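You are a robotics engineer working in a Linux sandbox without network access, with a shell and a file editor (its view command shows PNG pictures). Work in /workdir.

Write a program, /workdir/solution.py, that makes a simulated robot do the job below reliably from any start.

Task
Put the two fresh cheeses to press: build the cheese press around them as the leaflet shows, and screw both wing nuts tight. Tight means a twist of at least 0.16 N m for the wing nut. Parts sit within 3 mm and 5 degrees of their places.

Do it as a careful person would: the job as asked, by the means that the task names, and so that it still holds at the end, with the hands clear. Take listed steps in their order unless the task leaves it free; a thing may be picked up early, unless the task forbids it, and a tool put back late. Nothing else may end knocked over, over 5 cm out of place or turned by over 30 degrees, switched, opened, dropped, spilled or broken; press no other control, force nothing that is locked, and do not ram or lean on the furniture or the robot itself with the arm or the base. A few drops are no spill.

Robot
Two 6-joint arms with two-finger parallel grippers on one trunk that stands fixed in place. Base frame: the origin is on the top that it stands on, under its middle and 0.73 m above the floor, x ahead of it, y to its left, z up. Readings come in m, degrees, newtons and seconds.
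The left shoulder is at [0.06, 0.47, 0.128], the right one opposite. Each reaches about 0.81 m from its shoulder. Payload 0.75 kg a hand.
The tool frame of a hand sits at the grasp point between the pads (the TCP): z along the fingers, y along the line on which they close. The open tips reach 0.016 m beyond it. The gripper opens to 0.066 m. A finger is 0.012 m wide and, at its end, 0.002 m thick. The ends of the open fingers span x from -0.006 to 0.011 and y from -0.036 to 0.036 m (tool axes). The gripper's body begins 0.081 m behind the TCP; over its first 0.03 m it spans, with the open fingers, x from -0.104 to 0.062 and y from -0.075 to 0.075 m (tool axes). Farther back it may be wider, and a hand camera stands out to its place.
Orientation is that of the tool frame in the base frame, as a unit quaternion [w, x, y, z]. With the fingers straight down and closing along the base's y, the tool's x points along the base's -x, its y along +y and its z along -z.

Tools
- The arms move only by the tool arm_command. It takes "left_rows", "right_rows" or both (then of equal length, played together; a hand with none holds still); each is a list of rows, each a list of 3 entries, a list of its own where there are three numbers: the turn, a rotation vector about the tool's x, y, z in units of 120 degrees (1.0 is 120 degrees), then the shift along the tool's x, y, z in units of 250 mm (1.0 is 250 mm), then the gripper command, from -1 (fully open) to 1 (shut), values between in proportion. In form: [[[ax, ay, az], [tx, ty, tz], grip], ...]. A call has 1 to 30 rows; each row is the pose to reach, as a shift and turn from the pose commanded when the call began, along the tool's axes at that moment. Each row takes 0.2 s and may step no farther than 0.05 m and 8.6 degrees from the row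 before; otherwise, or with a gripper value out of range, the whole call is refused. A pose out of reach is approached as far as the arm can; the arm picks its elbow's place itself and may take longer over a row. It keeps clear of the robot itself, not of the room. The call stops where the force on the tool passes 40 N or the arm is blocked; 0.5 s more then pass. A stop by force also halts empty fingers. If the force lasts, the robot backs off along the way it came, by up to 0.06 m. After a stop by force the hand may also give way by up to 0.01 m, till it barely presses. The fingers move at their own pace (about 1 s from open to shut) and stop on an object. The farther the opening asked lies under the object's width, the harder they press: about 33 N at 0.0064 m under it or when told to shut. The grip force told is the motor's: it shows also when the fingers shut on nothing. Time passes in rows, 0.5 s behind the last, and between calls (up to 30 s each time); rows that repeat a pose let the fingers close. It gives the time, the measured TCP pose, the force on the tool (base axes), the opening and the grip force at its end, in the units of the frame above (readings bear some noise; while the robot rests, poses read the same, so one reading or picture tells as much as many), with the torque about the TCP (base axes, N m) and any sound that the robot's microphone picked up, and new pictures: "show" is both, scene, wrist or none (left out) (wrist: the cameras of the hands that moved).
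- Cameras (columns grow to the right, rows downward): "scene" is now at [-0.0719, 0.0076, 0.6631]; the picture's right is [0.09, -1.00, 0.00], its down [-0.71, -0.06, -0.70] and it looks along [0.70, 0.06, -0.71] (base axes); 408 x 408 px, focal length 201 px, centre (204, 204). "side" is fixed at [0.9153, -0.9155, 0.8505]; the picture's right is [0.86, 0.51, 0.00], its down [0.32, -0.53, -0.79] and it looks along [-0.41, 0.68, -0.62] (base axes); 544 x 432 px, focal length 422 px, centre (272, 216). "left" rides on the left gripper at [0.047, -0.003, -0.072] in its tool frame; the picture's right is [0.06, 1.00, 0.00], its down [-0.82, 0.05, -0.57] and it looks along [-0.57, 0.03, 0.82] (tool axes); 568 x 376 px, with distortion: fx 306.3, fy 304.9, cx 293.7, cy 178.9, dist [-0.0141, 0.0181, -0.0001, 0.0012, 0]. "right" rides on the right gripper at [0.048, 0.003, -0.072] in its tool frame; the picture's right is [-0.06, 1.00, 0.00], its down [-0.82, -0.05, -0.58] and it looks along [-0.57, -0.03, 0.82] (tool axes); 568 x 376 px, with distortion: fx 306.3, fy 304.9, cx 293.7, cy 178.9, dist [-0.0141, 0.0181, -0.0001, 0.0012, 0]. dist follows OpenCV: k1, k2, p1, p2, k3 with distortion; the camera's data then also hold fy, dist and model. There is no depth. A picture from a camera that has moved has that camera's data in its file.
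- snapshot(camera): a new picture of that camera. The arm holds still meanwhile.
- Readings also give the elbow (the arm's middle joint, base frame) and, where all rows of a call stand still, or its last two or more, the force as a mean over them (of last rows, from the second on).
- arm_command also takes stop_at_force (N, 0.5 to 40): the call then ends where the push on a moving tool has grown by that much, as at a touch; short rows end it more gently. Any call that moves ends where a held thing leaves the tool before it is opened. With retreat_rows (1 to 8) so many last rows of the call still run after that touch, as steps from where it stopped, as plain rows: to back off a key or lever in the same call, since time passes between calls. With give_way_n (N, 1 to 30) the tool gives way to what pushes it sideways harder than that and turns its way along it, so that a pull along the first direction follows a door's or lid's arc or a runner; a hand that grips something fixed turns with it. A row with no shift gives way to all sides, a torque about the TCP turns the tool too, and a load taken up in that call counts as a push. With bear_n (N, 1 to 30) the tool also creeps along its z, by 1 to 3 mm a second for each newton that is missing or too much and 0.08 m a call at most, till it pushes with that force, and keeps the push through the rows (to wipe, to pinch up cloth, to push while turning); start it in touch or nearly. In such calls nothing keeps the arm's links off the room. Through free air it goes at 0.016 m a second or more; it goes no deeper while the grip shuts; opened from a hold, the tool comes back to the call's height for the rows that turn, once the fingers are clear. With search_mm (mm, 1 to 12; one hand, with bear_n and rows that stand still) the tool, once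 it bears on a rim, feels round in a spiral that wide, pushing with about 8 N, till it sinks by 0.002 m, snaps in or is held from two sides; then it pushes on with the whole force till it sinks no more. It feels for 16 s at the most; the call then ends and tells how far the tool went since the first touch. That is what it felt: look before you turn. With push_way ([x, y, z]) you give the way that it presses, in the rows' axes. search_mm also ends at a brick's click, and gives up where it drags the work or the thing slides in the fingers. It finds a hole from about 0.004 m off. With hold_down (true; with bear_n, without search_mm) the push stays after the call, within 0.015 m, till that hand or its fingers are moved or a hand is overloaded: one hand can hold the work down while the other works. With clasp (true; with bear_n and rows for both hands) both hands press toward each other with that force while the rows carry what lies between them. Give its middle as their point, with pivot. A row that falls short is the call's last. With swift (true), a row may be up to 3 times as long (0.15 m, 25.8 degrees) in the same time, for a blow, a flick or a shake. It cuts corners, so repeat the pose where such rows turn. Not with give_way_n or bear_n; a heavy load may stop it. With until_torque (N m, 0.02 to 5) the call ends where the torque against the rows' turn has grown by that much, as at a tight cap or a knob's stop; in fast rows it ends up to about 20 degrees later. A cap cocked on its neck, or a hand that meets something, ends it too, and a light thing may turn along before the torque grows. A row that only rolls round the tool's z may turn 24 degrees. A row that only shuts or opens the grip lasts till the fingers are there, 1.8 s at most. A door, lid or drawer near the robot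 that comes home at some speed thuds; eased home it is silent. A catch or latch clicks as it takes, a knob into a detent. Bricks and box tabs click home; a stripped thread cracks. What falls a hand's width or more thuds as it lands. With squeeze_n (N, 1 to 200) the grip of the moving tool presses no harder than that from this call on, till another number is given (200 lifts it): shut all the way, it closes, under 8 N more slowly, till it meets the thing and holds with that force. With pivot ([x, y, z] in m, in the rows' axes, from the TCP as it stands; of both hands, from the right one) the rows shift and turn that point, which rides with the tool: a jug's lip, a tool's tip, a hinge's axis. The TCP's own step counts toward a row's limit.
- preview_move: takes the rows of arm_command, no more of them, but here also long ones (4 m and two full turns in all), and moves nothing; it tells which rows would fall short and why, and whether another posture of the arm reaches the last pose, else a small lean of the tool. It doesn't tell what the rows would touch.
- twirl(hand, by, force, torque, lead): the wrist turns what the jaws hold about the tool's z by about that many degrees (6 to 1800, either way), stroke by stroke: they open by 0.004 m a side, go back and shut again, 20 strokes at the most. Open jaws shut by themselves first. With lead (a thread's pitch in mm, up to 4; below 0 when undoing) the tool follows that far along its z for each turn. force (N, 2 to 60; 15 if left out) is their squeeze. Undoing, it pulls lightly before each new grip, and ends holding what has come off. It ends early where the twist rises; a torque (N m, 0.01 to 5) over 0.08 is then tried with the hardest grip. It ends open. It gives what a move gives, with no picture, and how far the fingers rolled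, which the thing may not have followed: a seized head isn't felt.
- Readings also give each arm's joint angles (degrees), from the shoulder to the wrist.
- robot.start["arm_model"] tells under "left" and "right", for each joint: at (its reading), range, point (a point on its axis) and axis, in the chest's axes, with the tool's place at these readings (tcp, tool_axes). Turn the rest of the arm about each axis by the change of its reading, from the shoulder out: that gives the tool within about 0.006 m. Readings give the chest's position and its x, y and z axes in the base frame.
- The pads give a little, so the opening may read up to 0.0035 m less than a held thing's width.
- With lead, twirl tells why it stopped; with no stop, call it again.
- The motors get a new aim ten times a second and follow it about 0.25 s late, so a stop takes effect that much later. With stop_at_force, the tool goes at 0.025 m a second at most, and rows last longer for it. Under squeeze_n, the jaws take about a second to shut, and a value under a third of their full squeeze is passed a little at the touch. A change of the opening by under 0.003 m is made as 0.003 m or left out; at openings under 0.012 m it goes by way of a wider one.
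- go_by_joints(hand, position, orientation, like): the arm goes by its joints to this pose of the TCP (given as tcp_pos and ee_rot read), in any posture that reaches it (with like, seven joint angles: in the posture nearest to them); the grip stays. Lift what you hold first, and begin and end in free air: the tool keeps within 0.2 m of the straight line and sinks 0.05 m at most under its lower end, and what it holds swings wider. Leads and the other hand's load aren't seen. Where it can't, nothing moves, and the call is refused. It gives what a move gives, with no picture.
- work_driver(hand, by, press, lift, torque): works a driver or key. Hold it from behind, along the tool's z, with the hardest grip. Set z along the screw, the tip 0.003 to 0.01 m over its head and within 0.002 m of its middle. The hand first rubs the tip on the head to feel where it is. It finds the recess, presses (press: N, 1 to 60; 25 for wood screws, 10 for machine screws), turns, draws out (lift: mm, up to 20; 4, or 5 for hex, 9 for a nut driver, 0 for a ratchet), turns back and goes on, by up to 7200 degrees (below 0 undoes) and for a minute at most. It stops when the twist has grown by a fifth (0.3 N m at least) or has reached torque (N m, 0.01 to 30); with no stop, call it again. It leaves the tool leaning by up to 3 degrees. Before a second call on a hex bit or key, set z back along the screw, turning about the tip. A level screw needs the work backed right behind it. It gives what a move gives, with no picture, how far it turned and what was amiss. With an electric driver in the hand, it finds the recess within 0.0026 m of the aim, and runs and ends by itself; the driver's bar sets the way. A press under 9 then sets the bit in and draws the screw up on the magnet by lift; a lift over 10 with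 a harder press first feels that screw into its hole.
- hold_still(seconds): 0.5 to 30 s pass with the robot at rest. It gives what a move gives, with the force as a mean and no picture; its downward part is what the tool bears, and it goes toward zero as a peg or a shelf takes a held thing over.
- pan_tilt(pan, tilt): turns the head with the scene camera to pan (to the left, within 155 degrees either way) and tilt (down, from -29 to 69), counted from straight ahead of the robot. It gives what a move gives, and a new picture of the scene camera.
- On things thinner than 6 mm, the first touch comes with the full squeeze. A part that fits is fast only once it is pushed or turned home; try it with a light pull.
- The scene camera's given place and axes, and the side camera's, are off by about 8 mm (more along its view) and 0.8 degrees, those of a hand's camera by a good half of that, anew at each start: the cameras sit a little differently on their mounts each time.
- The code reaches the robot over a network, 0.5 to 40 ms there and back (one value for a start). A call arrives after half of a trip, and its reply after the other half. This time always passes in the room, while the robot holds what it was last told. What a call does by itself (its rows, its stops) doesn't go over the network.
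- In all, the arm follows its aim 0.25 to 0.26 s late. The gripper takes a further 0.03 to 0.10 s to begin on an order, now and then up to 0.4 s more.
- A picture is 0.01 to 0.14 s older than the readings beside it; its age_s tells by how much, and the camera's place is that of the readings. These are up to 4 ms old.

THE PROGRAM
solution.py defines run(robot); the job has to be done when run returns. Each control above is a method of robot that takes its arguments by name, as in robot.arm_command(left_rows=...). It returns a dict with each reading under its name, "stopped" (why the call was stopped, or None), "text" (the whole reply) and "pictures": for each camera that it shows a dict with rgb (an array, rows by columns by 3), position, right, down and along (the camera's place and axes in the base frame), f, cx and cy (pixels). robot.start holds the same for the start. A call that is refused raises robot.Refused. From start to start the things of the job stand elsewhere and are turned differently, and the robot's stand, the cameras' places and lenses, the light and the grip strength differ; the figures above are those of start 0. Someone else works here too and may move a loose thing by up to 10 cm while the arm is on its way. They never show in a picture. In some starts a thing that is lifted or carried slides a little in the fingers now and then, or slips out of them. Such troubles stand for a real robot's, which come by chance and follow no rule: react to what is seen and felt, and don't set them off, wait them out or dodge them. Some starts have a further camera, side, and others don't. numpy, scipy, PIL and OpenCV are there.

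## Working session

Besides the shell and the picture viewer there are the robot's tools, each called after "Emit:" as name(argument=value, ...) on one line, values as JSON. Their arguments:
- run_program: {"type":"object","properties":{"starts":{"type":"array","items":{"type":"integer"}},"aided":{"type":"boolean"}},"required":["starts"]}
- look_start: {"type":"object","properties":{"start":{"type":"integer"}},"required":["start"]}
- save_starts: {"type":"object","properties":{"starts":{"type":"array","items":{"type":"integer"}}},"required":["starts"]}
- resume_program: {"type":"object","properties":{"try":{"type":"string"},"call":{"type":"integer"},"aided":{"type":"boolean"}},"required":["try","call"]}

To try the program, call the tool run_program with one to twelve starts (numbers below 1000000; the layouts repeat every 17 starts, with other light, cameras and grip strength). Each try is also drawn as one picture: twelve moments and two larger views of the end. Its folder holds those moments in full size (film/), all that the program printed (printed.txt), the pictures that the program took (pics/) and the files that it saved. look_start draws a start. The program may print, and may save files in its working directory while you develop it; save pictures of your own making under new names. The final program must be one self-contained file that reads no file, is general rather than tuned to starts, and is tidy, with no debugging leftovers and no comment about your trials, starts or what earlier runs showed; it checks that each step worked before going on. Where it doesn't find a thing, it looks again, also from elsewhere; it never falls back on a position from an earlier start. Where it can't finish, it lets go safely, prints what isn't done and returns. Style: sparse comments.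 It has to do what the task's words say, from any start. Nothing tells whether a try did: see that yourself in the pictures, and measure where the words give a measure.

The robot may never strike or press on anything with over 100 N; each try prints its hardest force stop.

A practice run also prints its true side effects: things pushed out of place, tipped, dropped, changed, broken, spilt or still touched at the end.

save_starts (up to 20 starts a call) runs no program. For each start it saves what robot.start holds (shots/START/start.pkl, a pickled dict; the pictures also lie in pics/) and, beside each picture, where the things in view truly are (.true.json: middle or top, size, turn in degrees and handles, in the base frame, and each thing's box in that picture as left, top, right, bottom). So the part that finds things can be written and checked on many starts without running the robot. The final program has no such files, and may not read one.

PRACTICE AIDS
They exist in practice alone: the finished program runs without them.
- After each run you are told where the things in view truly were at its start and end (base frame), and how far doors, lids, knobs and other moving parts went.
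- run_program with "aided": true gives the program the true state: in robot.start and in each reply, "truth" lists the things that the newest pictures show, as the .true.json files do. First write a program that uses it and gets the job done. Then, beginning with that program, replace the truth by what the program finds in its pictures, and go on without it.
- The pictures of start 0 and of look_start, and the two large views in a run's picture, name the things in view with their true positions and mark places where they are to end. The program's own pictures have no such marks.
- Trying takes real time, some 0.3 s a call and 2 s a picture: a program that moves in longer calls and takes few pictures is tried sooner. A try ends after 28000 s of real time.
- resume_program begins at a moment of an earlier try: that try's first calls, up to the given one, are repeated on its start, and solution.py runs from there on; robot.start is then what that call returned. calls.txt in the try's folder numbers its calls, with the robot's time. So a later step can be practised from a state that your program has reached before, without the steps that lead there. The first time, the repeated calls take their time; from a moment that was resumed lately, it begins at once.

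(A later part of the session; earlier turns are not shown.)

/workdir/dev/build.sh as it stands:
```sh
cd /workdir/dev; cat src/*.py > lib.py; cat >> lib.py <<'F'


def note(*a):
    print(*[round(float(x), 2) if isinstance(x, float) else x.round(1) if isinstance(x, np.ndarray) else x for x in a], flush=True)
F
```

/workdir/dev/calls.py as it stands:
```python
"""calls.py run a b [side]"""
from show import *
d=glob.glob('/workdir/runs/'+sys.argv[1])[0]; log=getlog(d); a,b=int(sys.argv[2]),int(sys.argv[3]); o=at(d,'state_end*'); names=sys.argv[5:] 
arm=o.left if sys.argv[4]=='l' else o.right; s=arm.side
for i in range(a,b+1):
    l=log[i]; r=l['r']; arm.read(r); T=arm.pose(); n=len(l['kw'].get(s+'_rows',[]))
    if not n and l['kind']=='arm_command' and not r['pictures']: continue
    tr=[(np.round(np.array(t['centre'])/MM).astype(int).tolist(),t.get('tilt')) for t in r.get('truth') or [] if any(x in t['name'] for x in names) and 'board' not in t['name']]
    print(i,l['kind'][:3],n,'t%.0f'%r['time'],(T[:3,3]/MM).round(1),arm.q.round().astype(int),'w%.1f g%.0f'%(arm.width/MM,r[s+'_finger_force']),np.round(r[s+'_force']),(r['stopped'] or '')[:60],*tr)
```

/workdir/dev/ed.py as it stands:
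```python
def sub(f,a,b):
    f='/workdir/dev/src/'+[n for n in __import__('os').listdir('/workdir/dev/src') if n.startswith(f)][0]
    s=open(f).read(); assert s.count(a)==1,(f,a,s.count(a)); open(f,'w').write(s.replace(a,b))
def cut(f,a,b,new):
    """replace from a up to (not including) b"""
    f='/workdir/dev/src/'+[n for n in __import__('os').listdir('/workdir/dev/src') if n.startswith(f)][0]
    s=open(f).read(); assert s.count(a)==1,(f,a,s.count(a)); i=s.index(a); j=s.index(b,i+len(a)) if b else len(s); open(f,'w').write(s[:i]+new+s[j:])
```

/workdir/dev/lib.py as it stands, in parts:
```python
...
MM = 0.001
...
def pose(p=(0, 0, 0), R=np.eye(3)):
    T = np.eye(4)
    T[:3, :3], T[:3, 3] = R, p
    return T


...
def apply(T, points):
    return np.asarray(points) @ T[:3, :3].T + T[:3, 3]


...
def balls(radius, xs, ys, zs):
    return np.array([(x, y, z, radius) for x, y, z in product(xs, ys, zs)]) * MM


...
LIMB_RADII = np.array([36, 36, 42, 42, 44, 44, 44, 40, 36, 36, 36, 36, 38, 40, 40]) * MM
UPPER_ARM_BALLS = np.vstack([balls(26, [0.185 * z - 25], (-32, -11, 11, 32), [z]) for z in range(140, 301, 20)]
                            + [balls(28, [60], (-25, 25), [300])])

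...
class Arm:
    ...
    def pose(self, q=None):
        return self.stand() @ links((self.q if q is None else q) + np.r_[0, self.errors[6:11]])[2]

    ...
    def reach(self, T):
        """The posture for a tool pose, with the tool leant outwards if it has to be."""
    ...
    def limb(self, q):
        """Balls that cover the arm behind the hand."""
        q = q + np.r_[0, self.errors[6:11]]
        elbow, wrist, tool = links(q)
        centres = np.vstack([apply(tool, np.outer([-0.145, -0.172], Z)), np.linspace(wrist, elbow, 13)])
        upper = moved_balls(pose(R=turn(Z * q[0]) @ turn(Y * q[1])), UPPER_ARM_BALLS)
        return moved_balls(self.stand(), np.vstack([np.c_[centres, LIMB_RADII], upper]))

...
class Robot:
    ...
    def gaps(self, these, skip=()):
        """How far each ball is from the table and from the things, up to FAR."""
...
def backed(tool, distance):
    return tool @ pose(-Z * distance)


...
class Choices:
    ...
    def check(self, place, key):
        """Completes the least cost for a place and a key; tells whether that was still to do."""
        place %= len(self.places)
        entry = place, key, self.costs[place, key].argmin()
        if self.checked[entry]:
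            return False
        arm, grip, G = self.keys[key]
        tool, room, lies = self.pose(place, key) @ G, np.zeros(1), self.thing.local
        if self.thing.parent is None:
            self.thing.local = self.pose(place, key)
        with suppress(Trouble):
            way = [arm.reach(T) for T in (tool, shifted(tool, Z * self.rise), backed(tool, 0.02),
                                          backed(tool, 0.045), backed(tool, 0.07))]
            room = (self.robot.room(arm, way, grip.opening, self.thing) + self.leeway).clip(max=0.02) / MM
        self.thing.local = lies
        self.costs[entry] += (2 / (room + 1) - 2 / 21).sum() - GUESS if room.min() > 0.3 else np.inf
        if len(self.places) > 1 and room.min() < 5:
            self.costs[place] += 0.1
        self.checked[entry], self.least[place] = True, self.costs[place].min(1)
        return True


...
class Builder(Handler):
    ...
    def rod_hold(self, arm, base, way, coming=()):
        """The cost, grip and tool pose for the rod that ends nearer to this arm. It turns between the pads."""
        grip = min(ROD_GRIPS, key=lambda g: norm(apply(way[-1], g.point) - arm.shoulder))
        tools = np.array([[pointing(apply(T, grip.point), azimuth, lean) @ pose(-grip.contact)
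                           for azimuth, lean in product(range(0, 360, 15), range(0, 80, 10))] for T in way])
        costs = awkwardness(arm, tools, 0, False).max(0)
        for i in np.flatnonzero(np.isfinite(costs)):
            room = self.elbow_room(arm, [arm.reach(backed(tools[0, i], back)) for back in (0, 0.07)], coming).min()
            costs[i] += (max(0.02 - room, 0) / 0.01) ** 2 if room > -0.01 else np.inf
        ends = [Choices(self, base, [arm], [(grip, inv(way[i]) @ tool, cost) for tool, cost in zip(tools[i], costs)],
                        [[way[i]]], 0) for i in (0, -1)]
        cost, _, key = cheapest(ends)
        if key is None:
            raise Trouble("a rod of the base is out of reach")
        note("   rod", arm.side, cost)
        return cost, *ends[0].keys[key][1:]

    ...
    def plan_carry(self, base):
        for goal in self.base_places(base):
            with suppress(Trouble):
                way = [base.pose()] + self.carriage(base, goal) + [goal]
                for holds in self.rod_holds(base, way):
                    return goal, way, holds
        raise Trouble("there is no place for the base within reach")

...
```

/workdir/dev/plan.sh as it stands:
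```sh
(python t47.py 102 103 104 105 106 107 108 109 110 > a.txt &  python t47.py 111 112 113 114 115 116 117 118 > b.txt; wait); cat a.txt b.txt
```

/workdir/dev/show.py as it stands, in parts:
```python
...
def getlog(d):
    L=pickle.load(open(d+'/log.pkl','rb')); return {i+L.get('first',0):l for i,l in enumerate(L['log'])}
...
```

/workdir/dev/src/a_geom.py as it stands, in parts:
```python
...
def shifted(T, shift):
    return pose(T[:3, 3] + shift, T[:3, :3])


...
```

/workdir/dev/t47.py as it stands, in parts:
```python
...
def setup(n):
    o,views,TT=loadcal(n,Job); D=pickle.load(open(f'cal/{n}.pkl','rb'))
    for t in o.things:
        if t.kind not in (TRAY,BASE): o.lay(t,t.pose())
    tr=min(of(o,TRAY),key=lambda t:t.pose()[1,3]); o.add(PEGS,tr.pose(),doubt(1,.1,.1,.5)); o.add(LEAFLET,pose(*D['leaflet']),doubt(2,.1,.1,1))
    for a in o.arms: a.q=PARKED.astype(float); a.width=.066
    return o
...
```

View /workdir/runs/048_start142/film.png

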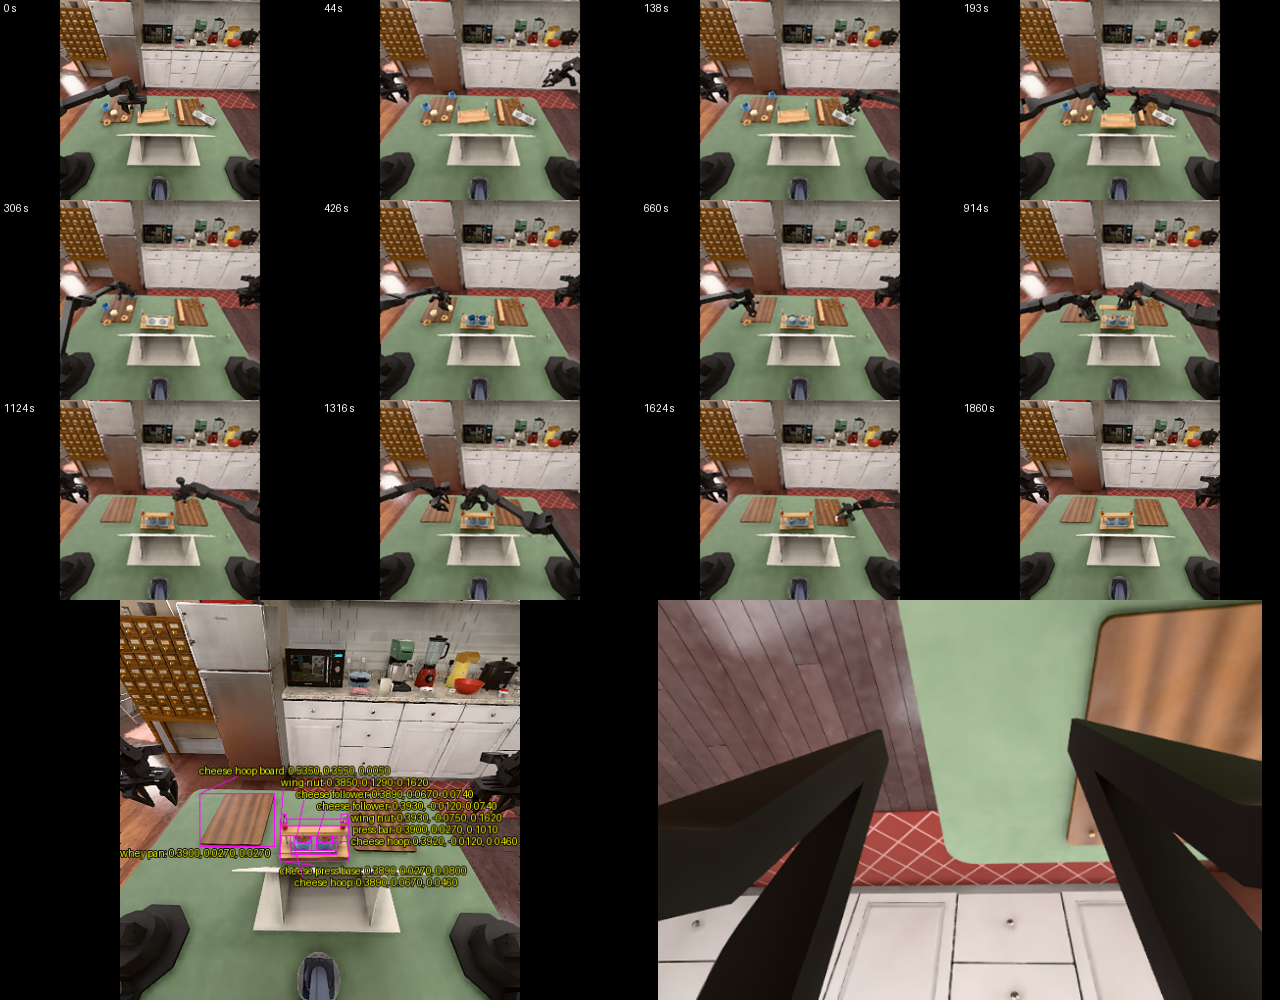

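```bash
cd /workdir/dev; export OMP_NUM_THREADS=1 OPENBLAS_NUM_THREADS=1; grep -l "leant" ../runs/04[0-8]*/{notes,printed}.txt 2>/dev/null; grep -h "^   ! " ../runs/048*/notes.txt | grep -v leant | cut -c1-200; python - <<'F'
from show import *
d='../runs/048_start142'; log=getlog(d); print(log[500]['r']['text'][-900:][:900]); print([k for k in log[500]['r']])
F
bash plan.sh > p_old.txt; python - <<'F'
from ed import *
sub('d_','balls(26, [0.185','balls(31, [0.185'); sub('d_','balls(28, [60], (-25, 25)','balls(33, [60], (-25, 25)')
F
bash build.sh; bash plan.sh > p_new.txt; diff p_old.txt p_new.txt | grep '^[<>]' | sort -k2,2 -s | cut -c1-260
```

```text
../runs/048_start142/notes.txt
../runs/043_start111/printed.txt
   ! 393 stopped in row 5 (right hand): the held thing left the tool; the commanded pose is now the measured one []
   ! 205 stopped in row 7 (left hand): the held thing left the tool; the commanded pose is now the measured one []
   ! 250 stopped in row 6 (left hand): the held thing left the tool; the commanded pose is now the measured one ['heard: thud']
   ! 358 stopped in row 7 (right hand): the held thing left the tool; the commanded pose is now the measured one []
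   ! 419 stopped in row 7 (right hand): the held thing left the tool; the commanded pose is now the measured one []
time: 1316.4
left_tcp_pos: [0.3695, 0.21, 0.2056]
left_ee_rot: [0.182, 0.65, 0.725, -0.136]
left_force: [-0.6, 0.1, -0.9]
left_moment: [0.0, -0.02, 0.02]
left_grip_width: 0.0659
left_finger_force: 0.2
left_joint angles: [30.6, -3.0, 0.0, 101.9, 21.5, 64.6, -59.7]
left_elbow: [0.0978, 0.4477, 0.431]
right_tcp_pos: [0.3901, 0.1132, 0.1988]
right_ee_rot: [-0.209, 0.747, 0.579, 0.252]
right_force: [-3.5, -5.8, -1.9]
right_moment: [0.02, -0.01, 0.03]
right_grip_width: 0.04
right_finger_force: 21.8
right_joint angles: [56.7, 47.3, 0.0, 29.7, 13.7, 67.2, 159.9]
right_elbow: [0.203, -0.2519, 0.288]
right joints allow a turn about the tool's z of: [10.0, -330.0]
the right upper arm leant on something, up to 15 N
chest position: [0.0, 0.0001, 0.1279]
chest axes: [[1.0, 0.0, 0.0001], [0.0, 1.0, -0.0001], [-0.0001, 0.0001, 1.0]]
head pan, tilt: [2.0, 42.9]
['stopped', 'text', 'time', 'left_tcp_pos', 'left_ee_rot', 'left_force', 'left_moment', 'left_grip_width', 'left_finger_force', 'left_joint angles', 'left_elbow', 'right_tcp_pos', 'right_ee_rot', 'right_force', 'right_moment', 'right_grip_width', 'right_finger_force', 'right_joint angles', 'right_elbow', "right joints allow a turn about the tool's z of", 'the right upper arm leant on something, up to 15 N', 'chest position', 'chest axes', 'head pan, tilt', 'truth', 'pictures']
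< 103 [370.  50.] 90 lift 35/15|pan 1.3r|oop 1.7l|oop 1.3l|ese 2.3l|ese 0.9l|wer 1.4l|wer 0.3l|bar 5.3r 2.2r|ing 3.7r|ing 0.6r|lar 4.5r|lar 0.8r|nut 2.6r|nut 3.0r 5s
> 103 [370.  50.] 90 lift 35/15|a rod of the base is out of reach|pan 1.3r|oop 1.6l|oop 1.3l|ese 2.7l|ese 0.4l|wer 1.6l|wer 0.3l|bar 5.3r 2.2r|ing 3.7r|ing 0.6r|lar 4.5r|lar 0.8r|nut 2.6r|nut 3.0r 6s
< 106 [390. -20.] 90 lift 35/11|pan 0.8r|oop 2.8l|oop 4.2l|ese 1.3l|ese 1.4l|wer 1.1l|wer 1.0l|bar 1.0r|ing 1.9r|ing 2.3r|lar 2.4r|lar 0.9r|nut 3.2r|nut 8.1r4 5.2r2 6s
> 106 [390. -20.] 90 lift 35/11|pan 0.8r|oop 2.8l|oop 3.9l|ese 1.3l|ese 1.4l|wer 1.1l|wer 1.0l|bar 1.0r|ing 1.9r|ing 2.3r|lar 2.4r|lar 0.9r|nut 3.2r|nut 8.1r4 5.2r2 7s
< 107 [380. -30.] 85 lift 35/16|pan 0.8r|oop 1.7l|oop 1.8l|ese 1.5l|ese 1.4l|wer 1.2l|wer 1.1l|bar 0.8r|ing 1.7r|ing 0.9r|lar 2.3r|lar 0.5r|nut 3.1r|nut 4.5r 2.3r 6s
> 107 [380. -30.] 85 lift 35/16|pan 0.8r|oop 1.7l|oop 1.8l|ese 1.5l|ese 1.4l|wer 1.2l|wer 1.1l|bar 0.8r|ing 1.7r|ing 0.9r|lar 2.3r|lar 0.5r|nut 3.1r|nut 4.5r 2.3r 7s
< 109 [400.  20.] 90 lift 35/10|pan 1.2r|oop 1.7l|oop 3.1l|ese 1.5l|ese 0.5l|wer 1.4l|wer 0.4l|bar 2.2r|ing 2.8r|ing 1.0r|lar 3.5r|lar 1.3r|nut 3.1r|nut 10.0r4 7.0r2 14s
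> 109 [400.  20.] 90 lift 35/10|pan 1.2r|oop 1.8l|oop 3.3l|ese 1.6l|ese 0.5l|wer 1.6l|wer 0.4l|bar 2.2r|ing 2.8r|ing 1.0r|lar 3.5r|lar 1.3r|nut 3.1r|nut 10.0r4 7.0r2 14s
< 110 [400.  20.] 90 lift 35/12|pan 1.3r|oop 1.8l|oop 4.3l|ese 1.1l|ese 0.5l|wer 1.6l|wer 0.4l|bar 2.6r|ing 5.3r1|ing 1.0r|lar 3.2r 1.0l|lar 0.7r|nut 2.6r|nut 9.3r2 0.4r 10s
> 110 [400.  20.] 90 lift 35/12|pan 1.3r|oop 1.8l|oop 4.3l|ese 1.1l|ese 0.5l|wer 1.6l|wer 0.4l|bar 3.1r|ing 5.3r1|ing 1.0r|lar 3.2r 1.0l|lar 0.7r|nut 2.6r|nut 9.3r2 0.4r 10s
< 111 [410.  30.] 95 lift 35/12|pan 1.5r|oop 1.8l|oop 0.7l|ese 1.0l|ese 1.9l|wer 0.8l|wer 0.3l|bar 2.8r|ing 5.4r1|ing 1.0r|lar 3.5r 0.9l|lar 0.8r|nut 10.8r3 5.3r2|nut 6.7r 9s
> 111 [410.  30.] 95 lift 35/12|pan 1.5r|oop 1.8l|oop 0.7l|ese 1.0l|ese 1.9l|wer 0.8l|wer 0.3l|bar 2.9r|ing 5.4r1|ing 1.0r|lar 3.5r 0.9l|lar 0.8r|nut 11.1r3 5.3r2|nut 6.7r 10s
< 112 [380. -60.] 90 lift 35/25|pan 0.8r|oop 2.4l|oop 2.2l|ese 1.7l|ese 1.4l|wer 1.7l|wer 1.3l|bar 0.7r|ing 2.0r|ing 0.8r|lar 2.3r|lar 1.0r|nut 1.9r|nut 1.0r 1s
> 112 [380. -60.] 90 lift 35/25|a rod of the base is out of reach|pan 1.0r|oop 2.4l|oop 2.2l|ese 1.7l|ese 1.4l|wer 1.7l|wer 1.3l|bar 0.8r|ing 1.6r|ing 0.8r|lar 2.2r|lar 1.0r|nut 1.9r|nut 1.1r 2s
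< 116 [380.  60.] 85 lift 35/17|pan 1.4r|oop 0.5l|oop 1.8l|ese 1.0l|ese 0.3l|wer 0.6l|wer 0.2l|bar 3.5r|ing 2.3r 0.6l|ing 0.8r|lar 2.8r|lar 0.8r|nut 6.9r2|nut 11.0r3 7.7r2 17s
> 116 [380.  60.] 85 lift 35/17|pan 1.4r|oop 0.6l|oop 1.6l|ese 0.7l|ese 0.4l|wer 0.6l|wer 0.2l|bar 3.5r|ing 2.3r 0.6l|ing 0.8r|lar 2.8r|lar 0.8r|nut 6.9r2|nut 11.0r3 7.7r2 18s
< 118 [420.  20.] 90 lift 35/15|pan 1.2r|oop 1.9l|oop 1.2l|ese 1.5l|ese 1.1l|wer 1.1l|wer 1.0l|bar 3.1r|ing 3.3r|ing 2.5r|lar 4.5r|lar 1.3r|nut 7.8r3 5.3r2|nut 15.6r2 5.0r2 10s
> 118 [420.  20.] 90 lift 35/15|pan 1.2r|oop 1.9l|oop 1.2l|ese 1.5l|ese 1.1l|wer 1.1l|wer 1.0l|bar 3.1r|ing 3.3r|ing 2.5r|lar 4.5r|lar 1.3r|nut 7.8r3 5.3r2|nut 15.6r2 5.0r2 11s
```

```bash
cd /workdir/dev; export OMP_NUM_THREADS=1 OPENBLAS_NUM_THREADS=1; cat > t86.py <<'F'
from t47 import *
import lib
lib.note=lambda *a:None
U=lib.UPPER_ARM_BALLS.copy()
for n in map(int,sys.argv[1:]):
    out=[]
    for extra in (-5,-2,0):
        lib.UPPER_ARM_BALLS=U+[0,0,0,extra*MM]
        o=setup(n); b=o.base
        try:
            goal,way,holds=o.plan_carry(b); g=[]
            for a,(grip,G) in holds.items():
                turn0=(b.pose()@G)[:3,:3]; qs=[a.reach(pose(apply(T,grip.point),turn0)@pose(-grip.contact)) for T in way]
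                lib.UPPER_ARM_BALLS=U-[0,0,0,5*MM]
                gg=[o.gaps(a.limb(q)).min()/MM for q in qs]; g.append('%s %.0f/%.0f/%.0f'%(a.side[0],gg[0],min(gg),gg[-1]))
            out.append(f'{(goal[:2,3]/MM).round()} {g}')
        except Trouble as t: out.append('FAIL')
    print(n,*out,flush=True)
F
(python t86.py 102 103 104 105 106 107 108 109 110 > a.txt &  python t86.py 111 112 113 114 115 116 117 118 > b.txt; wait); cat a.txt b.txt
```

```text
102 [380.  80.] ['r 30/30/30', 'l 30/30/30'] [380.  80.] ['r 30/30/30', 'l 30/30/30'] [380.  80.] ['r 30/30/30', 'l 30/30/30']
103 [370.  50.] ['l 7/7/17', 'r 30/30/30'] [370.  50.] ['l 7/7/17', 'r 30/30/30'] FAIL
104 [360. -20.] ['l 30/30/30', 'r 30/30/30'] [360. -20.] ['l 30/30/30', 'r 30/30/30'] [360. -20.] ['l 30/30/30', 'r 30/30/30']
105 [390.  20.] ['l 30/30/30', 'r 30/30/30'] [390.  20.] ['l 30/30/30', 'r 30/30/30'] [390.  20.] ['l 30/30/30', 'r 30/30/30']
106 [390. -20.] ['l 30/30/30', 'r 30/30/30'] [390. -20.] ['l 30/30/30', 'r 30/30/30'] [390. -20.] ['l 30/30/30', 'r 30/30/30']
107 [380. -30.] ['l 30/30/30', 'r 30/30/30'] [380. -30.] ['l 30/30/30', 'r 30/30/30'] [380. -30.] ['l 30/30/30', 'r 30/30/30']
108 [390.  40.] ['l 30/30/30', 'r 30/30/30'] [390.  40.] ['l 30/30/30', 'r 30/30/30'] [390.  40.] ['l 30/30/30', 'r 30/30/30']
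109 [400.  20.] ['l 30/30/30', 'r 30/30/30'] [400.  20.] ['l 30/30/30', 'r 30/30/30'] [400.  20.] ['l 30/30/30', 'r 30/30/30']
110 [400.  20.] ['l 30/30/30', 'r 30/30/30'] [400.  20.] ['l 30/30/30', 'r 30/30/30'] [400.  20.] ['l 30/30/30', 'r 30/30/30']
111 [410.  30.] ['l 30/30/30', 'r 30/30/30'] [410.  30.] ['l 30/30/30', 'r 30/30/30'] [410.  30.] ['l 30/30/30', 'r 30/30/30']
112 [380. -60.] ['l 30/30/30', 'r 5/5/30'] [380. -60.] ['l 30/30/30', 'r 7/7/30'] FAIL
113 [370. -40.] ['l 30/30/30', 'r 30/30/30'] [370. -40.] ['l 30/30/30', 'r 30/30/30'] [370. -40.] ['l 30/30/30', 'r 30/30/30']
114 [350.  -0.] ['l 30/30/30', 'r 30/30/30'] [350.  -0.] ['l 30/30/30', 'r 30/30/30'] [350.  -0.] ['l 30/30/30', 'r 30/30/30']
115 [400. -30.] ['l 30/30/30', 'r 30/30/30'] [400. -30.] ['l 30/30/30', 'r 30/30/30'] [400. -30.] ['l 30/30/30', 'r 30/30/30']
116 [380.  60.] ['r 30/30/30', 'l 25/25/30'] [380.  60.] ['r 30/30/30', 'l 25/25/30'] [380.  60.] ['r 30/30/30', 'l 25/25/30']
117 [380. -40.] ['l 30/30/30', 'r 30/30/30'] [380. -40.] ['l 30/30/30', 'r 30/30/30'] [380. -40.] ['l 30/30/30', 'r 30/30/30']
118 [420.  20.] ['r 30/30/30', 'l 30/30/30'] [420.  20.] ['r 30/30/30', 'l 30/30/30'] [420.  20.] ['r 30/30/30', 'l 30/30/30']
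```

```bash
cd /workdir/dev; export OMP_NUM_THREADS=1 OPENBLAS_NUM_THREADS=1; python - <<'F'
from ed import *
sub('d_','balls(31, [0.185','balls(30, [0.185'); sub('d_','balls(33, [60], (-25, 25)','balls(32, [60], (-25, 25)')
sub('i_grip','''            way = [arm.reach(T) for T in (tool, shifted(tool, Z * self.rise), backed(tool, 0.02),
                                          backed(tool, 0.045), backed(tool, 0.07))]''','''            way = [arm.reach(T) for T in (tool, shifted(tool, Z * self.rise), shifted(tool, Z * (self.rise + 0.015)),
                                          backed(tool, 0.02), backed(tool, 0.045), backed(tool, 0.07))]''')
sub('j_','[[way[i]]], 0) for i in (0, -1)]','[[way[i]]], 0, leeway=5 * MM) for i in (0, -1)]')
F
bash build.sh; sed -i 's/for extra in (-5,-2,0)/for extra in (0,2)/; s/5\*MM\]$/4*MM]/' t86.py; python t86.py 103 112 116; bash plan.sh > p_new.txt; cut -c1-230 p_new.txt
```

```text
103 [370.  50.] ['l 7/7/17', 'r 30/30/30'] [370.  50.] ['l 7/7/17', 'r 30/30/30']
112 [370. -70.] ['l 30/30/30', 'r 3/3/30'] [370. -70.] ['l 30/30/30', 'r 7/7/30']
116 [380.  60.] ['r 30/30/30', 'l 25/25/30'] [380.  60.] ['r 30/30/30', 'l 25/25/30']
102 [380.  80.] 80 lift 35/16|pan 2.3r|oop 3.0l|oop 3.0l|ese 0.6l|ese 0.3l|wer 0.4l|wer 0.1l|bar 4.3r 3.1r|ing 1.8r 0.5l|ing 1.3r|lar 3.3r 0.8l|lar 1.1r|nut 3.1r|nut 2.8r 14s
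103 [370.  50.] 90 lift 35/15|pan 1.4r|oop 1.6l|oop 1.4l|ese 2.9l|ese 0.4l|wer 1.2l|wer 0.3l|bar 5.3r 2.2r|ing 3.7r|ing 0.6r|lar 4.5r|lar 0.8r|nut 2.6r|nut 3.0r 6s
104 [360. -20.] 90 lift 35/15|pan 0.8r|oop 4.5l|oop 1.5l|ese 1.2l|ese 0.6l|wer 0.9l|wer 0.4l|bar 0.8r|ing 1.7r|ing 2.6r|lar 2.2r|lar 0.6r|nut 2.3r|nut 0.2r 1s
105 [390.  20.] 90 lift 50/17|pan 1.2r|oop 0.8l|oop 0.7l|ese 1.7l|ese 1.0l|wer 0.8l|wer 0.3l|bar 2.0r|ing 2.8r|ing 0.6r|lar 3.1r|lar 1.0r|nut 2.5r|nut 1.1r 1s
106 [380. -30.] 95 lift 35/12|pan 0.8r|oop 6.2l|oop 4.1l|ese 1.4l|ese 1.4l|wer 1.1l|wer 1.1l|bar 0.9r|ing 1.7r|ing 2.3r|lar 2.1r|lar 0.9r|nut 2.1r|nut 8.2r4 5.2r2 7s
107 [380. -30.] 85 lift 35/16|pan 0.8r|oop 1.6l|oop 1.9l|ese 1.5l|ese 1.4l|wer 1.2l|wer 1.1l|bar 0.8r|ing 1.7r|ing 0.9r|lar 2.3r|lar 0.5r|nut 3.1r|nut 4.5r 2.3r 7s
108 [390.  40.] 90 lift 35/13|pan 1.3r|oop 1.7l|oop 0.6l|ese 0.8l|ese 0.5l|wer 0.6l|wer 0.3l|bar 2.3r|ing 5.3r1|ing 1.0r|lar 2.9r 1.1l|lar 1.6r|nut 6.6r1 2.8r|nut 1.0r 11s
109 [400.  20.] 90 lift 35/10|pan 1.3r|oop 1.5l|oop 3.7l|ese 1.8l|ese 0.5l|wer 1.7l|wer 0.4l|bar 2.2r|ing 2.8r|ing 1.0r|lar 3.5r|lar 1.3r|nut 3.1r|nut 10.0r4 7.0r2 15s
110 [400.  20.] 90 lift 35/12|pan 1.3r|oop 1.7l|oop 4.3l|ese 1.1l|ese 0.5l|wer 1.9l|wer 0.4l|bar 6.6r4|ing 5.3r1|ing 1.0r|lar 3.2r 1.0l|lar 0.7r|nut 2.6r|nut 9.3r2 0.4r 11s
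111 [410.  30.] 95 lift 35/12|pan 1.6r|oop 1.4l|oop 0.8l|ese 1.0l|ese 1.9l|wer 0.8l|wer 0.3l|bar 2.9r|ing 5.5r1|ing 1.0r|lar 3.5r 0.9l|lar 0.8r|nut 11.2r3 5.3r2|nut 6.7r 10s
112 [370. -70.] 95 lift 35/19|pan 0.8r|oop 3.4l|oop 1.6l|ese 2.5l|ese 1.5l|wer 2.4l|wer 1.3l|bar 1.1r|ing 2.0r|ing 0.8r|lar 2.2r|lar 1.0r|nut 1.7r|nut 1.1r 2s
113 [370. -40.] 90 lift 35/19|pan 0.7r|oop 1.6l|oop 1.7l|ese 1.6l|ese 1.4l|wer 1.3l|wer 0.9l|bar 0.8r|ing 1.7r|ing 2.1r|lar 2.1r|lar 1.5r|nut 1.6r|nut 4.3r 2.4r 8s
114 [350.  -0.] 85 lift 35/15|pan 0.7r1|oop 0.5l|oop 1.1l|ese 1.0l|ese 0.4l|wer 0.7l|wer 0.3l|bar 0.8r|ing 1.9r|ing 0.4r|lar 2.5r|lar 0.6r|nut 4.0r 2.6r|nut 4.4r 8s
115 [400. -30.] 95 lift 35/13|pan 0.9r|oop 1.9l|oop 2.2l|ese 2.2l|ese 1.5l|wer 1.7l|wer 1.0l|bar 1.1r|ing 1.8r|ing 0.3r|lar 2.4r|lar 1.1r|nut 13.1r4 9.8r2|nut 2.3r 14s
116 [380.  60.] 85 lift 35/17|pan 1.5r|oop 0.6l|oop 1.6l|ese 0.7l|ese 0.4l|wer 0.6l|wer 0.2l|bar 3.5r|ing 2.3r 0.6l|ing 0.8r|lar 2.8r|lar 0.8r|nut 6.9r2|nut 11.0r3 7.7r2 19s
117 [380. -40.] 90 lift 35/14|pan 0.7r|oop 4.9l 2.1l|oop 2.1l 0.8l|ese 2.0l|ese 1.5l|wer 1.7l|wer 1.1l|bar 0.8r|ing 1.6r|ing 0.6r|lar 2.1r|lar 1.0r|nut 2.3r|nut 3.1r 11s
118 [420.  20.] 90 lift 35/15|pan 1.3r|oop 0.9l|oop 1.3l|ese 1.5l|ese 1.2l|wer 1.1l|wer 1.0l|bar 3.1r|ing 3.3r|ing 2.5r|lar 4.6r|lar 1.3r|nut 7.8r3 5.3r2|nut 15.6r2 5.0r2 11s
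```

```bash
cd /workdir/dev; export OMP_NUM_THREADS=1 OPENBLAS_NUM_THREADS=1; sed -n '/== 8 bar call 220/,/== 9/p' ../runs/048_start138/notes.txt | grep -v "base \[\|hold \|approach" | cut -c1-120; python calls.py 048*138 240 296 r "press bar" "press base" | cut -c1-190 | awk 'NR%1==0' | grep -v "arm 0\|arm 1 "
```

```text
== 8 bar call 220
   inspect 0.96 1
   direct 0.8 right
   width 29.4
   picked [-0.1 -0.1  0.3 -0.2 -0.2 -0.2]
      look [-0.6 -0.7 73.7  0.1  5.2  0.2]
   hover [-0.2 -0.4  1.3 -0.2  0.1 -0.1] [ 52.  26.  64.  11.  76. 142.]
   probe 0.0 [ 0.4 -1.  -4.8 -0.1  0.1 -0. ]
      look [ 0.1 -0.  63.7  0.3  0.3 -0.1]
   aside 0.3 above -1.2
      look [ 0.6 -0.5 36.5 -0.2  0.2 -0.1]
   hover [ 0.6  0.1  4.8  0.1 -0.1  0. ] [ 52.  26.  70.  11.  70. 140.]
   probe 0.0 [ 1.1  0.3 -0.5  0.4 -0.3 -0.1]
      look [ 0.8  0.1 33.1 -0.1 -0.3 -0.1]
   aside 1.0 above 2.7
      look [-0.4 -0.1 38.7 -0.1  0.2  0.1]
   hover [ 0.1 -0.4  3.9 -0.1  0.  -0.1] [ 52.  26.  70.  12.  69. 140.]
   probe 0.0 [ 0.5  0.4 -0.3  0.5  0.1  0. ]
      look [ 0.4  0.4 33.1 -0.1  0.3 -0. ]
   aside 0.6 above 2.8
      look [ 0.9 -0.3 40.7  0.  -0.2  0. ]
   hover [ 0.7 -0.1  4.  -0.  -0.1 -0.1] [ 52.  25.  71.  12.  68. 140.]
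   probe 0.0 [ 0.8  0.3 -0.2  0.5  0.1 -0. ]
      look [ 0.6  0.4 33.2 -0.1  0.  -0.1]
   aside 0.9 above 3.0
      look [-0.1  0.1 42.2  0.1  0.4  0.4]
   hover [ 0.2  0.1  3.9 -0.  -0.  -0.1] [ 52.  25.  72.  12.  67. 140.]
   probe 0.0 [ 0.5  0.7 -0.   0.5 -0.3 -0. ]
      look [ 0.4  1.  33.5 -0.1 -0.1  0. ]
   aside 1.1 above 3.1
      look [ 0.2  0.2 39.9  0.  -0.1  0.2]
   hover [-0.1  0.2  3.9  0.2 -0.2 -0.1] [ 52.  24.  74.  12.  65. 139.]
   probe 0.0 [-0.3  0.  -7.   0.  -0.2  0.1]
      look [-0.2  0.3 26.5  0.4 -0.4  0.1]
   aside 0.4 above -3.2
   down  [-0.3  0.9  0.8  0.3  0.   0.2]
   confirm 0.84 0.85 aside 1.3 height -0.1 [ 0.1  1.2 -0.1 -0.   0.   0.1] [ 0.1  1.2 -0.2 -0.   0.1  0.1]
   took 229s cpu 25s
== 9 spring call 298
240 arm 5 t667 [360.  -24.4 185. ] [ 52  26  65  11  75 142] w29.4 g33 [ 1.  1. -1.]  ([359, -20, 80], 0) ([359, -18, 172], 0)
241 arm 5 t668 [359.2 -25.1 185.1] [ 52  26  64  11  76 142] w29.4 g33 [-0. -0. -1.]  ([359, -20, 80], 0) ([358, -19, 172], 1)
242 arm 7 t670 [359.7 -25.6 182.6] [ 52  26  65  11  75 142] w29.4 g33 [ 1. -0.  3.]  ([359, -20, 80], 0) ([359, -19, 169], 1)
243 arm 6 t672 [359.9 -25.7 179. ] [ 52  26  66  11  75 142] w29.4 g34 [ 1. -1. -0.]  ([359, -20, 80], 0) ([359, -19, 166], 1)
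245 arm 5 t676 [360.4 -26.4 152. ] [ 52  26  70  11  70 141] w29.4 g33 [1. 1. 0.]  ([359, -20, 80], 0) ([360, -20, 139], 0)
247 arm 5 t679 [359.2 -26.3 151.4] [ 52  26  70  12  70 140] w29.4 g32 [-0.  0. -1.]  ([359, -20, 80], 0) ([358, -20, 138], 1)
248 arm 5 t680 [360.  -25.5 153.5] [ 52  26  70  11  70 140] w29.4 g33 [ 0. -0.  1.]  ([359, -20, 80], 0) ([359, -19, 140], 0)
249 arm 5 t682 [359.5 -26.6 151.5] [ 52  26  70  11  70 140] w29.4 g33 [-1. -1. -2.]  ([359, -20, 80], 0) ([359, -20, 138], 0)
250 arm 5 t684 [360.3 -25.9 153.7] [ 52  26  70  11  70 140] w29.4 g33 [0. 0. 0.]  ([359, -20, 80], 0) ([359, -19, 140], 0)
251 arm 8 t686 [360.6 -25.8 148.3] [ 52  26  71  11  69 140] w29.4 g33 [ 0. -2.  7.]  ([359, -20, 80], 0) ([360, -19, 135], 0)
252 arm 7 t688 [360.7 -25.7 148.3] [ 52  26  71  11  68 140] w29.4 g33 [-2. -4.  9.]  ([359, -20, 80], 0) ([360, -19, 135], 0)
254 arm 4 t691 [359.6 -26.1 153.5] [ 52  26  70  12  70 140] w29.4 g33 [-0. -0. -2.]  ([359, -20, 80], 0) ([359, -20, 140], 1)
256 arm 5 t694 [359.5 -26.8 152.2] [ 52  26  71  12  70 140] w29.4 g33 [-1. -2. -2.]  ([359, -20, 80], 0) ([359, -20, 139], 1)
257 arm 5 t696 [360.  -26.3 152.6] [ 52  26  70  12  69 140] w29.4 g33 [-1. -2. -3.]  ([359, -20, 80], 0) ([359, -20, 139], 0)
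258 arm 8 t698 [360.3 -25.7 148.4] [ 52  26  71  12  68 140] w29.4 g33 [-2. -4. 10.]  ([359, -20, 80], 0) ([359, -19, 135], 1)
259 arm 7 t700 [360.5 -25.6 148.3] [ 52  26  71  12  68 140] w29.4 g33 [-2. -4. 11.]  ([359, -20, 80], 0) ([360, -19, 135], 1)
261 arm 4 t703 [360.9 -26.4 155.5] [ 52  25  71  12  69 140] w29.4 g33 [ 1.  0. -2.]  ([359, -20, 80], 0) ([360, -20, 142], 0)
263 arm 5 t706 [360.5 -25.7 152.3] [ 52  25  71  12  69 140] w29.4 g33 [ 1.  2. -1.]  ([359, -20, 80], 0) ([360, -19, 139], 0)
264 arm 5 t708 [359.7 -26.4 150.5] [ 52  25  71  12  69 140] w29.4 g33 [ 0.  0. -2.]  ([359, -20, 80], 0) ([359, -20, 137], 0)
265 arm 5 t709 [360.1 -25.3 152.6] [ 52  25  71  12  69 140] w29.4 g33 [1. 1. 1.]  ([359, -20, 80], 0) ([360, -19, 139], 0)
266 arm 5 t711 [359.5 -27.  150.1] [ 52  25  71  12  69 140] w29.4 g34 [-1. -0. -3.]  ([359, -20, 80], 0) ([359, -21, 137], 1)
267 arm 5 t712 [360.8 -26.  152.5] [ 52  25  71  12  68 140] w29.4 g32 [ 1.  1. -2.]  ([359, -20, 80], 0) ([360, -19, 139], 0)
268 arm 8 t714 [360.9 -25.8 148.3] [ 51  25  72  13  67 139] w29.4 g33 [-0. -2.  5.]  ([359, -20, 80], 0) ([360, -19, 135], 0)
269 arm 7 t716 [360.9 -25.7 148.3] [ 51  25  72  13  67 139] w29.4 g33 [-2. -4.  9.]  ([359, -20, 80], 0) ([360, -19, 135], 0)
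271 arm 4 t720 [360.1 -26.3 155.5] [ 51  25  71  13  68 139] w29.4 g33 [ 1.  1. -1.]  ([359, -20, 80], 0) ([359, -20, 142], 0)
274 arm 5 t727 [360.6 -25.9 151.7] [ 52  25  72  12  67 139] w29.4 g33 [ 1.  1. -1.]  ([359, -20, 80], 0) ([360, -19, 138], 1)
275 arm 5 t728 [359.4 -26.9 151.5] [ 52  25  73  12  67 140] w29.4 g33 [ 0. -1. -2.]  ([359, -20, 80], 0) ([359, -20, 138], 0)
276 arm 5 t730 [359.7 -26.7 151.8] [ 52  25  72  12  67 140] w29.4 g33 [-1. -2. -2.]  ([359, -20, 80], 0) ([359, -20, 139], 0)
277 arm 5 t731 [360.4 -26.1 152.1] [ 52  25  72  12  67 140] w29.4 g33 [-1. -0. -1.]  ([359, -20, 80], 0) ([360, -19, 139], 0)
278 arm 8 t734 [360.6 -25.7 148.1] [ 52  25  73  12  66 139] w29.4 g33 [-1. -3.  8.]  ([359, -20, 80], 0) ([360, -19, 135], 1)
279 arm 7 t736 [360.6 -25.6 148.2] [ 52  25  74  12  66 139] w29.4 g32 [-3. -4.  9.]  ([359, -20, 80], 0) ([360, -19, 135], 1)
281 arm 4 t739 [360.2 -26.3 154.1] [ 52  24  73  12  66 139] w29.4 g33 [ 0.  1. -3.]  ([359, -20, 80], 0) ([360, -20, 141], 1)
283 arm 5 t742 [359.2 -26.9 151.1] [ 52  24  74  12  66 139] w29.4 g33 [ 0.  2. -2.]  ([359, -20, 80], 0) ([359, -20, 138], 1)
284 arm 5 t744 [359.2 -27.  151.4] [ 52  24  74  12  66 139] w29.4 g33 [ 1.  0. -2.]  ([359, -20, 80], 0) ([359, -20, 138], 1)
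285 arm 5 t745 [359.6 -26.5 151.7] [ 52  24  74  12  66 139] w29.4 g33 [ 2.  1. -1.]  ([359, -20, 80], 0) ([359, -20, 138], 1)
286 arm 5 t747 [359.9 -26.3 151.8] [ 52  24  74  12  66 139] w29.4 g33 [ 1.  2. -0.]  ([359, -20, 80], 0) ([359, -20, 139], 1)
287 arm 5 t748 [359.9 -26.3 151.8] [ 52  24  74  12  66 139] w29.4 g33 [ 0.  0. -2.]  ([359, -20, 80], 0) ([359, -19, 139], 1)
288 arm 5 t750 [359.9 -26.3 151.8] [ 52  24  74  12  66 139] w29.4 g33 [ 0.  1. -1.]  ([359, -20, 80], 0) ([359, -19, 139], 1)
289 arm 5 t751 [359.8 -26.4 151.8] [ 52  24  74  12  66 139] w29.4 g33 [0. 1. 0.]  ([359, -20, 80], 0) ([359, -20, 139], 1)
290 arm 5 t753 [360.  -26.2 152. ] [ 52  24  74  12  65 139] w29.4 g33 [ 1.  1. -1.]  ([359, -20, 80], 0) ([359, -19, 139], 1)
291 arm 8 t755 [359.3 -26.  144. ] [ 52  24  75  13  64 138] w29.4 g33 [ 0.  0. -0.]  ([359, -20, 80], 0) ([359, -19, 131], 1)
292 arm 5 t756 [359.9 -26.3 141.2] [ 52  25  75  13  64 139] w29.4 g33 [0. 1. 0.]  ([359, -20, 80], 0) ([359, -19, 128], 1)
294 arm 10 t761 [359.8 -25.7 115.2] [ 52  26  78  13  60 137] w29.4 g33 [ 1.  0. -0.]  ([359, -20, 80], 0) ([359, -19, 102], 1)
295 arm 3 t762 [360.2 -25.4 114.9] [ 52  26  78  13  60 137] w50.4 g0 [ 0.  1. -0.]  ([359, -20, 80], 0) ([359, -19, 101], 0)
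296 arm 7 t764 [359.8 -36.3 144.6] [ 51  23  77  13  64 137] w50.4 g0 [-1. -1. -1.]  ([359, -20, 80], 0) ([359, -19, 101], 0)
```

```bash
cd /workdir/dev; export OMP_NUM_THREADS=1 OPENBLAS_NUM_THREADS=1; sed -n '/== 5 cheese call 142/,/== 6/p' ../runs/048_start136/notes.txt | grep -v "base \[\|hold " | cut -c1-160; python calls.py 048*136 160 205 l "fresh" | cut -c1-190; ls ../runs/048_start136/trouble*; python show.py "048*136:trouble_167:164-167"
```

```text
== 5 cheese call 142
   inspect 0.73 1
   direct 0.26 left
   approach 0.97 [ 0.   0.2 -0.  -0.1  0.  -0.1]
   approach 0.90 [ 0.   0.2 -0.1 -0.2  0.1 -0.1]
   width 49.3
   picked [ 0.1  0.1  0.9 -0.3 -0.9 -0. ]
      look [-0.3  0.6 49.7 -0.4 -0.  -0. ]
   hover [-0.6  0.1  2.8 -0.1  0.2  0.1] [ -47.   26.   77.    1.   77. -139.]
   probe 0.0 [-0.5  0.7 -6.4  0.1 -0.2 -0.1]
      look [-0.7  0.7 37.4  0.5 -0.1 -0.1]
   aside 1.0 above -3.4
   down  [-1.3 -0.7 29.8 -0.1  0.2 -0.1]
   confirm 0.38 0.47 aside 3.9 height 9.8 [ 1.7 -0.8 -0.  -0.   0.  -0. ] [  1.6  -3.5   4.3 -12.3   1.7   0. ]
lib.py", line 1757, in confirm call 167
   RECOVER the cheese is not in its seat
== 5 cheese call 171
      shifted cheese [58.3 72.  71.2] [ 0.3  7.2  0.8 -0.2 -0.2  0.1]
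   inspect 0.65 1
   direct 2.47 left
   approach 0.56 [ 0.2  0.   0.8 -0.1  0.   0. ]
      shifted cheese [49.4 60.  56.8] [-0.7 -5.9 -3.4  1.2  0.5 -0.2]
   approach 0.58 [-0.4 -6.  -3.3  2.6  0.1 -0.1]
ib.py", line 1628, in approach call 176
   RECOVER the cheese has moved
== 5 cheese call 183
   inspect 0.50 1
   direct 4.01 left
      shifted cheese [49.9 67.9 75.9] [-1.5  4.1  0.6  0.3 -3.3  5.4]
   approach 0.60 [-2.6  3.5 -0.5  1.7 -1.4  5. ]
      shifted cheese [59.6 59.5 71. ] [ 0.8  0.7 -0.4 -0.8 -2.4  3. ]
   approach 0.73 [-1.6  4.1 -0.7  0.1 -3.8  8. ]
   width 61.0
ev/lib.py", line 1640, in pick call 195
   RECOVER a cheese is not where it should be
   in seat? 0.9 0.34
   confirm 0.52 0.52 aside 3.3 height -0.0 [ 2.3 -2.4 -0.  -0.  -0.   0. ] [ 0.7  0.6 17.2 -4.7  5.9 -0. ]
== 6 follower call 205
160 arm 5 t476 [388.1 121.9 109.2] [ -47   26   77    1   77 -139] w49.3 g5 [ 0. -0. -1.]  ([372, 41, 41], 0) ([385, 120, 88], 2)
161 arm 7 t478 [388.  122.5 100. ] [ -47   26   78    1   76 -139] w49.3 g5 [ 1. -0.  0.]  ([372, 41, 41], 0) ([385, 120, 79], 2)
162 arm 1 t479 [388.  122.5  99.8] [ -47   26   78    1   76 -139] w49.3 g5 [ 1. -1.  0.]  ([372, 41, 41], 0) ([384, 120, 79], 2)
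163 arm 5 t481 [387.6 121.4  92.1] [ -47   26   80    1   74 -139] w49.3 g5 [-0. -1.  1.]  ([372, 41, 41], 0) ([384, 119, 71], 2)
164 arm 3 t483 [387.5 121.6  92. ] [ -47   26   80    1   74 -139] w65.9 g0 [-0.  0.  0.]  ([372, 41, 41], 0) ([384, 118, 41], 0)
165 arm 7 t485 [386.2 121.8 123.2] [ -47   24   76    1   79 -139] w65.9 g0 [-0.  1. -1.]  ([372, 41, 41], 0) ([384, 118, 41], 0)
166 arm 8 t487 [387.  122.2 163.6] [ -47   23   70    0   86 -139] w65.9 g0 [ 1. -1. -1.]  ([372, 41, 41], 0) ([384, 118, 41], 0)
167 arm 0 t488 [386.6 122.3 163.6] [ -47   23   70    0   86 -139] w65.9 g0 [-0. -0. -0.]  ([372, 41, 41], 0) ([384, 118, 41], 0)
168 go_ 0 t490 [386.  122.7 164.6] [ -47   23   70    0   86 -139] w65.9 g0 [ 2. -2.  0.]  ([372, 41, 41], 0) ([384, 118, 41], 0)
169 arm 18 t494 [360.3 465.7 262.3] [  0 -15 100   0  90   0] w65.9 g0 [ 0. -0. -0.]  ([372, 41, 41], 0) ([384, 118, 41], 0)
170 go_ 0 t495 [360.3 465.7 262.3] [  0 -15 100   0  90   0] w65.9 g0 [-0. -0. -0.]  ([372, 41, 41], 0) ([384, 118, 41], 0)
172 arm 3 t500 [360.1 465.8 262.2] [  0 -15 100   0  90   0] w65.9 g0 [ 0. -1.  0.]  ([372, 41, 41], 0) ([384, 118, 41], 0)
173 arm 17 t504 [380.   89.3 140.2] [ -43   25   74  -18   77 -101] w65.9 g0 [-1. -1. -1.]  ([372, 41, 41], 0) ([384, 118, 41], 0)
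174 arm 3 t507 [380.   89.3 140.2] [ -43   25   74  -18   77 -101] w65.9 g0 [ 1. -1. -0.]  ([372, 41, 41], 0) ([384, 118, 41], 0)
175 arm 9 t509 [384.1 118.3 136.8] [ -51   25   73    9   82 -122] w65.9 g0 [ 1. -1.  2.]  ([372, 41, 41], 0) ([384, 118, 41], 0)
176 arm 8 t512 [387.2 123.   97.7] [ -51   26   79   10   76 -122] w65.9 g0 [-0.  1.  0.]  ([372, 41, 41], 0) ([384, 118, 41], 0)
177 go_ 0 t513 [387.2 123.   97.8] [ -51   26   79   10   76 -122] w65.9 g0 [1. 0. 0.]  ([372, 41, 41], 0) ([384, 118, 41], 0)
179 arm 3 t516 [387.3 123.   98. ] [ -51   26   79   10   76 -122] w65.9 g0 [-0.  0. -0.]  ([372, 41, 41], 0) ([384, 118, 41], 0)
180 arm 6 t517 [383.3 120.3 126.6] [ -51   25   75    9   81 -122] w65.9 g0 [-0. -1. -1.]  ([372, 41, 41], 0) ([384, 118, 41], 0)
181 arm 11 t520 [381.2 120.7 220.1] [ -51   24   58    9   98 -120] w65.9 g0 [-2.  2. -2.]  ([372, 41, 41], 0) ([384, 118, 41], 0)
182 go_ 0 t521 [380.7 121.2 220.1] [ -51   24   58    9   98 -120] w65.9 g0 [ 1. -2.  1.]  ([372, 41, 41], 0) ([384, 118, 41], 0)
183 arm 15 t525 [360.  465.8 263. ] [  0 -15 100   0  90   0] w65.9 g0 [0. 0. 2.]  ([372, 41, 41], 0) ([384, 118, 41], 0)
184 arm 3 t526 [359.9 465.9 263. ] [  0 -15 100   0  90   0] w65.9 g0 [ 1. -1.  0.]  ([372, 41, 41], 0) ([384, 118, 41], 0)
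185 arm 17 t530 [379.3  92.5 138.8] [ -43   24   75  -19   77 -101] w65.9 g0 [ 2. -1. -0.]  ([372, 41, 41], 0) ([384, 118, 41], 0)
186 arm 3 t533 [379.   92.7 138.7] [ -43   24   76  -19   77 -101] w65.9 g0 [ 1. -0.  0.]  ([372, 41, 41], 0) ([384, 118, 41], 0)
187 arm 17 t538 [377.9 109.8 175.7] [-46  19  75  -7  79  -5] w65.9 g0 [-2.  2. -0.]  ([372, 41, 41], 0) ([384, 118, 41], 0)
188 arm 17 t541 [382.6 120.6 130.7] [-49  21  80   3  74  80] w65.9 g0 [ 1. -0. -1.]  ([372, 41, 41], 0) ([384, 118, 41], 0)
189 arm 8 t544 [381.2 120.   90.5] [-50  23  85   6  68  73] w65.9 g0 [-1.  0. -0.]  ([372, 41, 41], 0) ([384, 118, 41], 0)
190 arm 7 t546 [382.3 117.8  60.7] [-50  24  90   8  60  68] w65.9 g0 [-0. -1. -0.]  ([372, 41, 41], 0) ([386, 119, 41], 0)
191 arm 5 t548 [383.3 116.9  62. ] [-50  24  89   8  60  68] w65.9 g0 [ 0. -1. -0.]  ([372, 41, 41], 0) ([385, 119, 41], 0)
192 arm 5 t550 [383.  117.5  61.3] [-50  24  90   8  60  68] w65.9 g0 [ 1. -2. -1.]  ([372, 41, 41], 0) ([385, 119, 41], 0)
193 arm 5 t551 [383.  117.5  61.3] [-50  24  90   8  60  68] w65.9 g0 [ 0. -2. -0.]  ([372, 41, 41], 0) ([385, 119, 41], 0)
194 arm 5 t552 [382.8 117.7  61.3] [-50  24  90   8  60  68] w65.9 g0 [-1. -1. -1.]  ([372, 41, 41], 0) ([385, 119, 41], 0)
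195 arm 3 t554 [383.7 117.   61.6] [-50  24  89   8  60  68] w61.0 g4 [ 0. -2. -0.]  ([372, 41, 41], 0) ([385, 119, 41], 0)
196 go_ 0 t555 [383.7 117.   61.6] [-50  24  89   8  60  68] w61.0 g4 [ 1. -1.  0.]  ([372, 41, 41], 0) ([385, 119, 41], 0)
198 arm 3 t558 [383.8 117.2  61.7] [-50  24  89   8  60  68] w65.9 g0 [ 1. -1. -0.]  ([372, 41, 41], 0) ([385, 119, 41], 0)
199 arm 6 t560 [379.3 118.8  89.6] [-51  21  88   8  64  68] w65.9 g0 [ 0.  0. -1.]  ([372, 41, 41], 0) ([385, 119, 41], 0)
200 arm 12 t562 [378.3 119.1 191.6] [-51  18  73   7  82  70] w65.9 g0 [-1.  0. -1.]  ([372, 41, 41], 0) ([385, 119, 41], 0)
201 go_ 0 t563 [377.7 119.6 192.6] [-51  18  73   7  82  70] w65.9 g0 [ 2. -3. -0.]  ([372, 41, 41], 0) ([385, 119, 41], 0)
202 arm 21 t568 [359.2 468.  261.5] [  0 -15 100   0  90   0] w65.9 g0 [-0.  1.  0.]  ([372, 41, 41], 0) ([385, 119, 41], 0)
203 arm 3 t569 [359.2 468.  261.5] [  0 -15 100   0  90   0] w65.9 g0 [-0. -0.  0.]  ([372, 41, 41], 0) ([385, 119, 41], 0)
204 arm 17 t574 [371.   98.3 141. ] [-43  27  71 -18  85 -82] w65.9 g0 [ 0. -2.  0.]  ([372, 41, 41], 0) ([385, 119, 41], 0)
205 arm 0 t578 [370.6  98.8 140.4] [-43  27  71 -18  85 -82] w65.9 g0 [ 1. -0. -0.]  ([372, 41, 41], 0) ([385, 119, 41], 0)
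../runs/048_start136/trouble_167.pkl
../runs/048_start136/trouble_176.pkl
../runs/048_start136/trouble_195.pkl
../runs/048_start136/trouble_535.pkl
```

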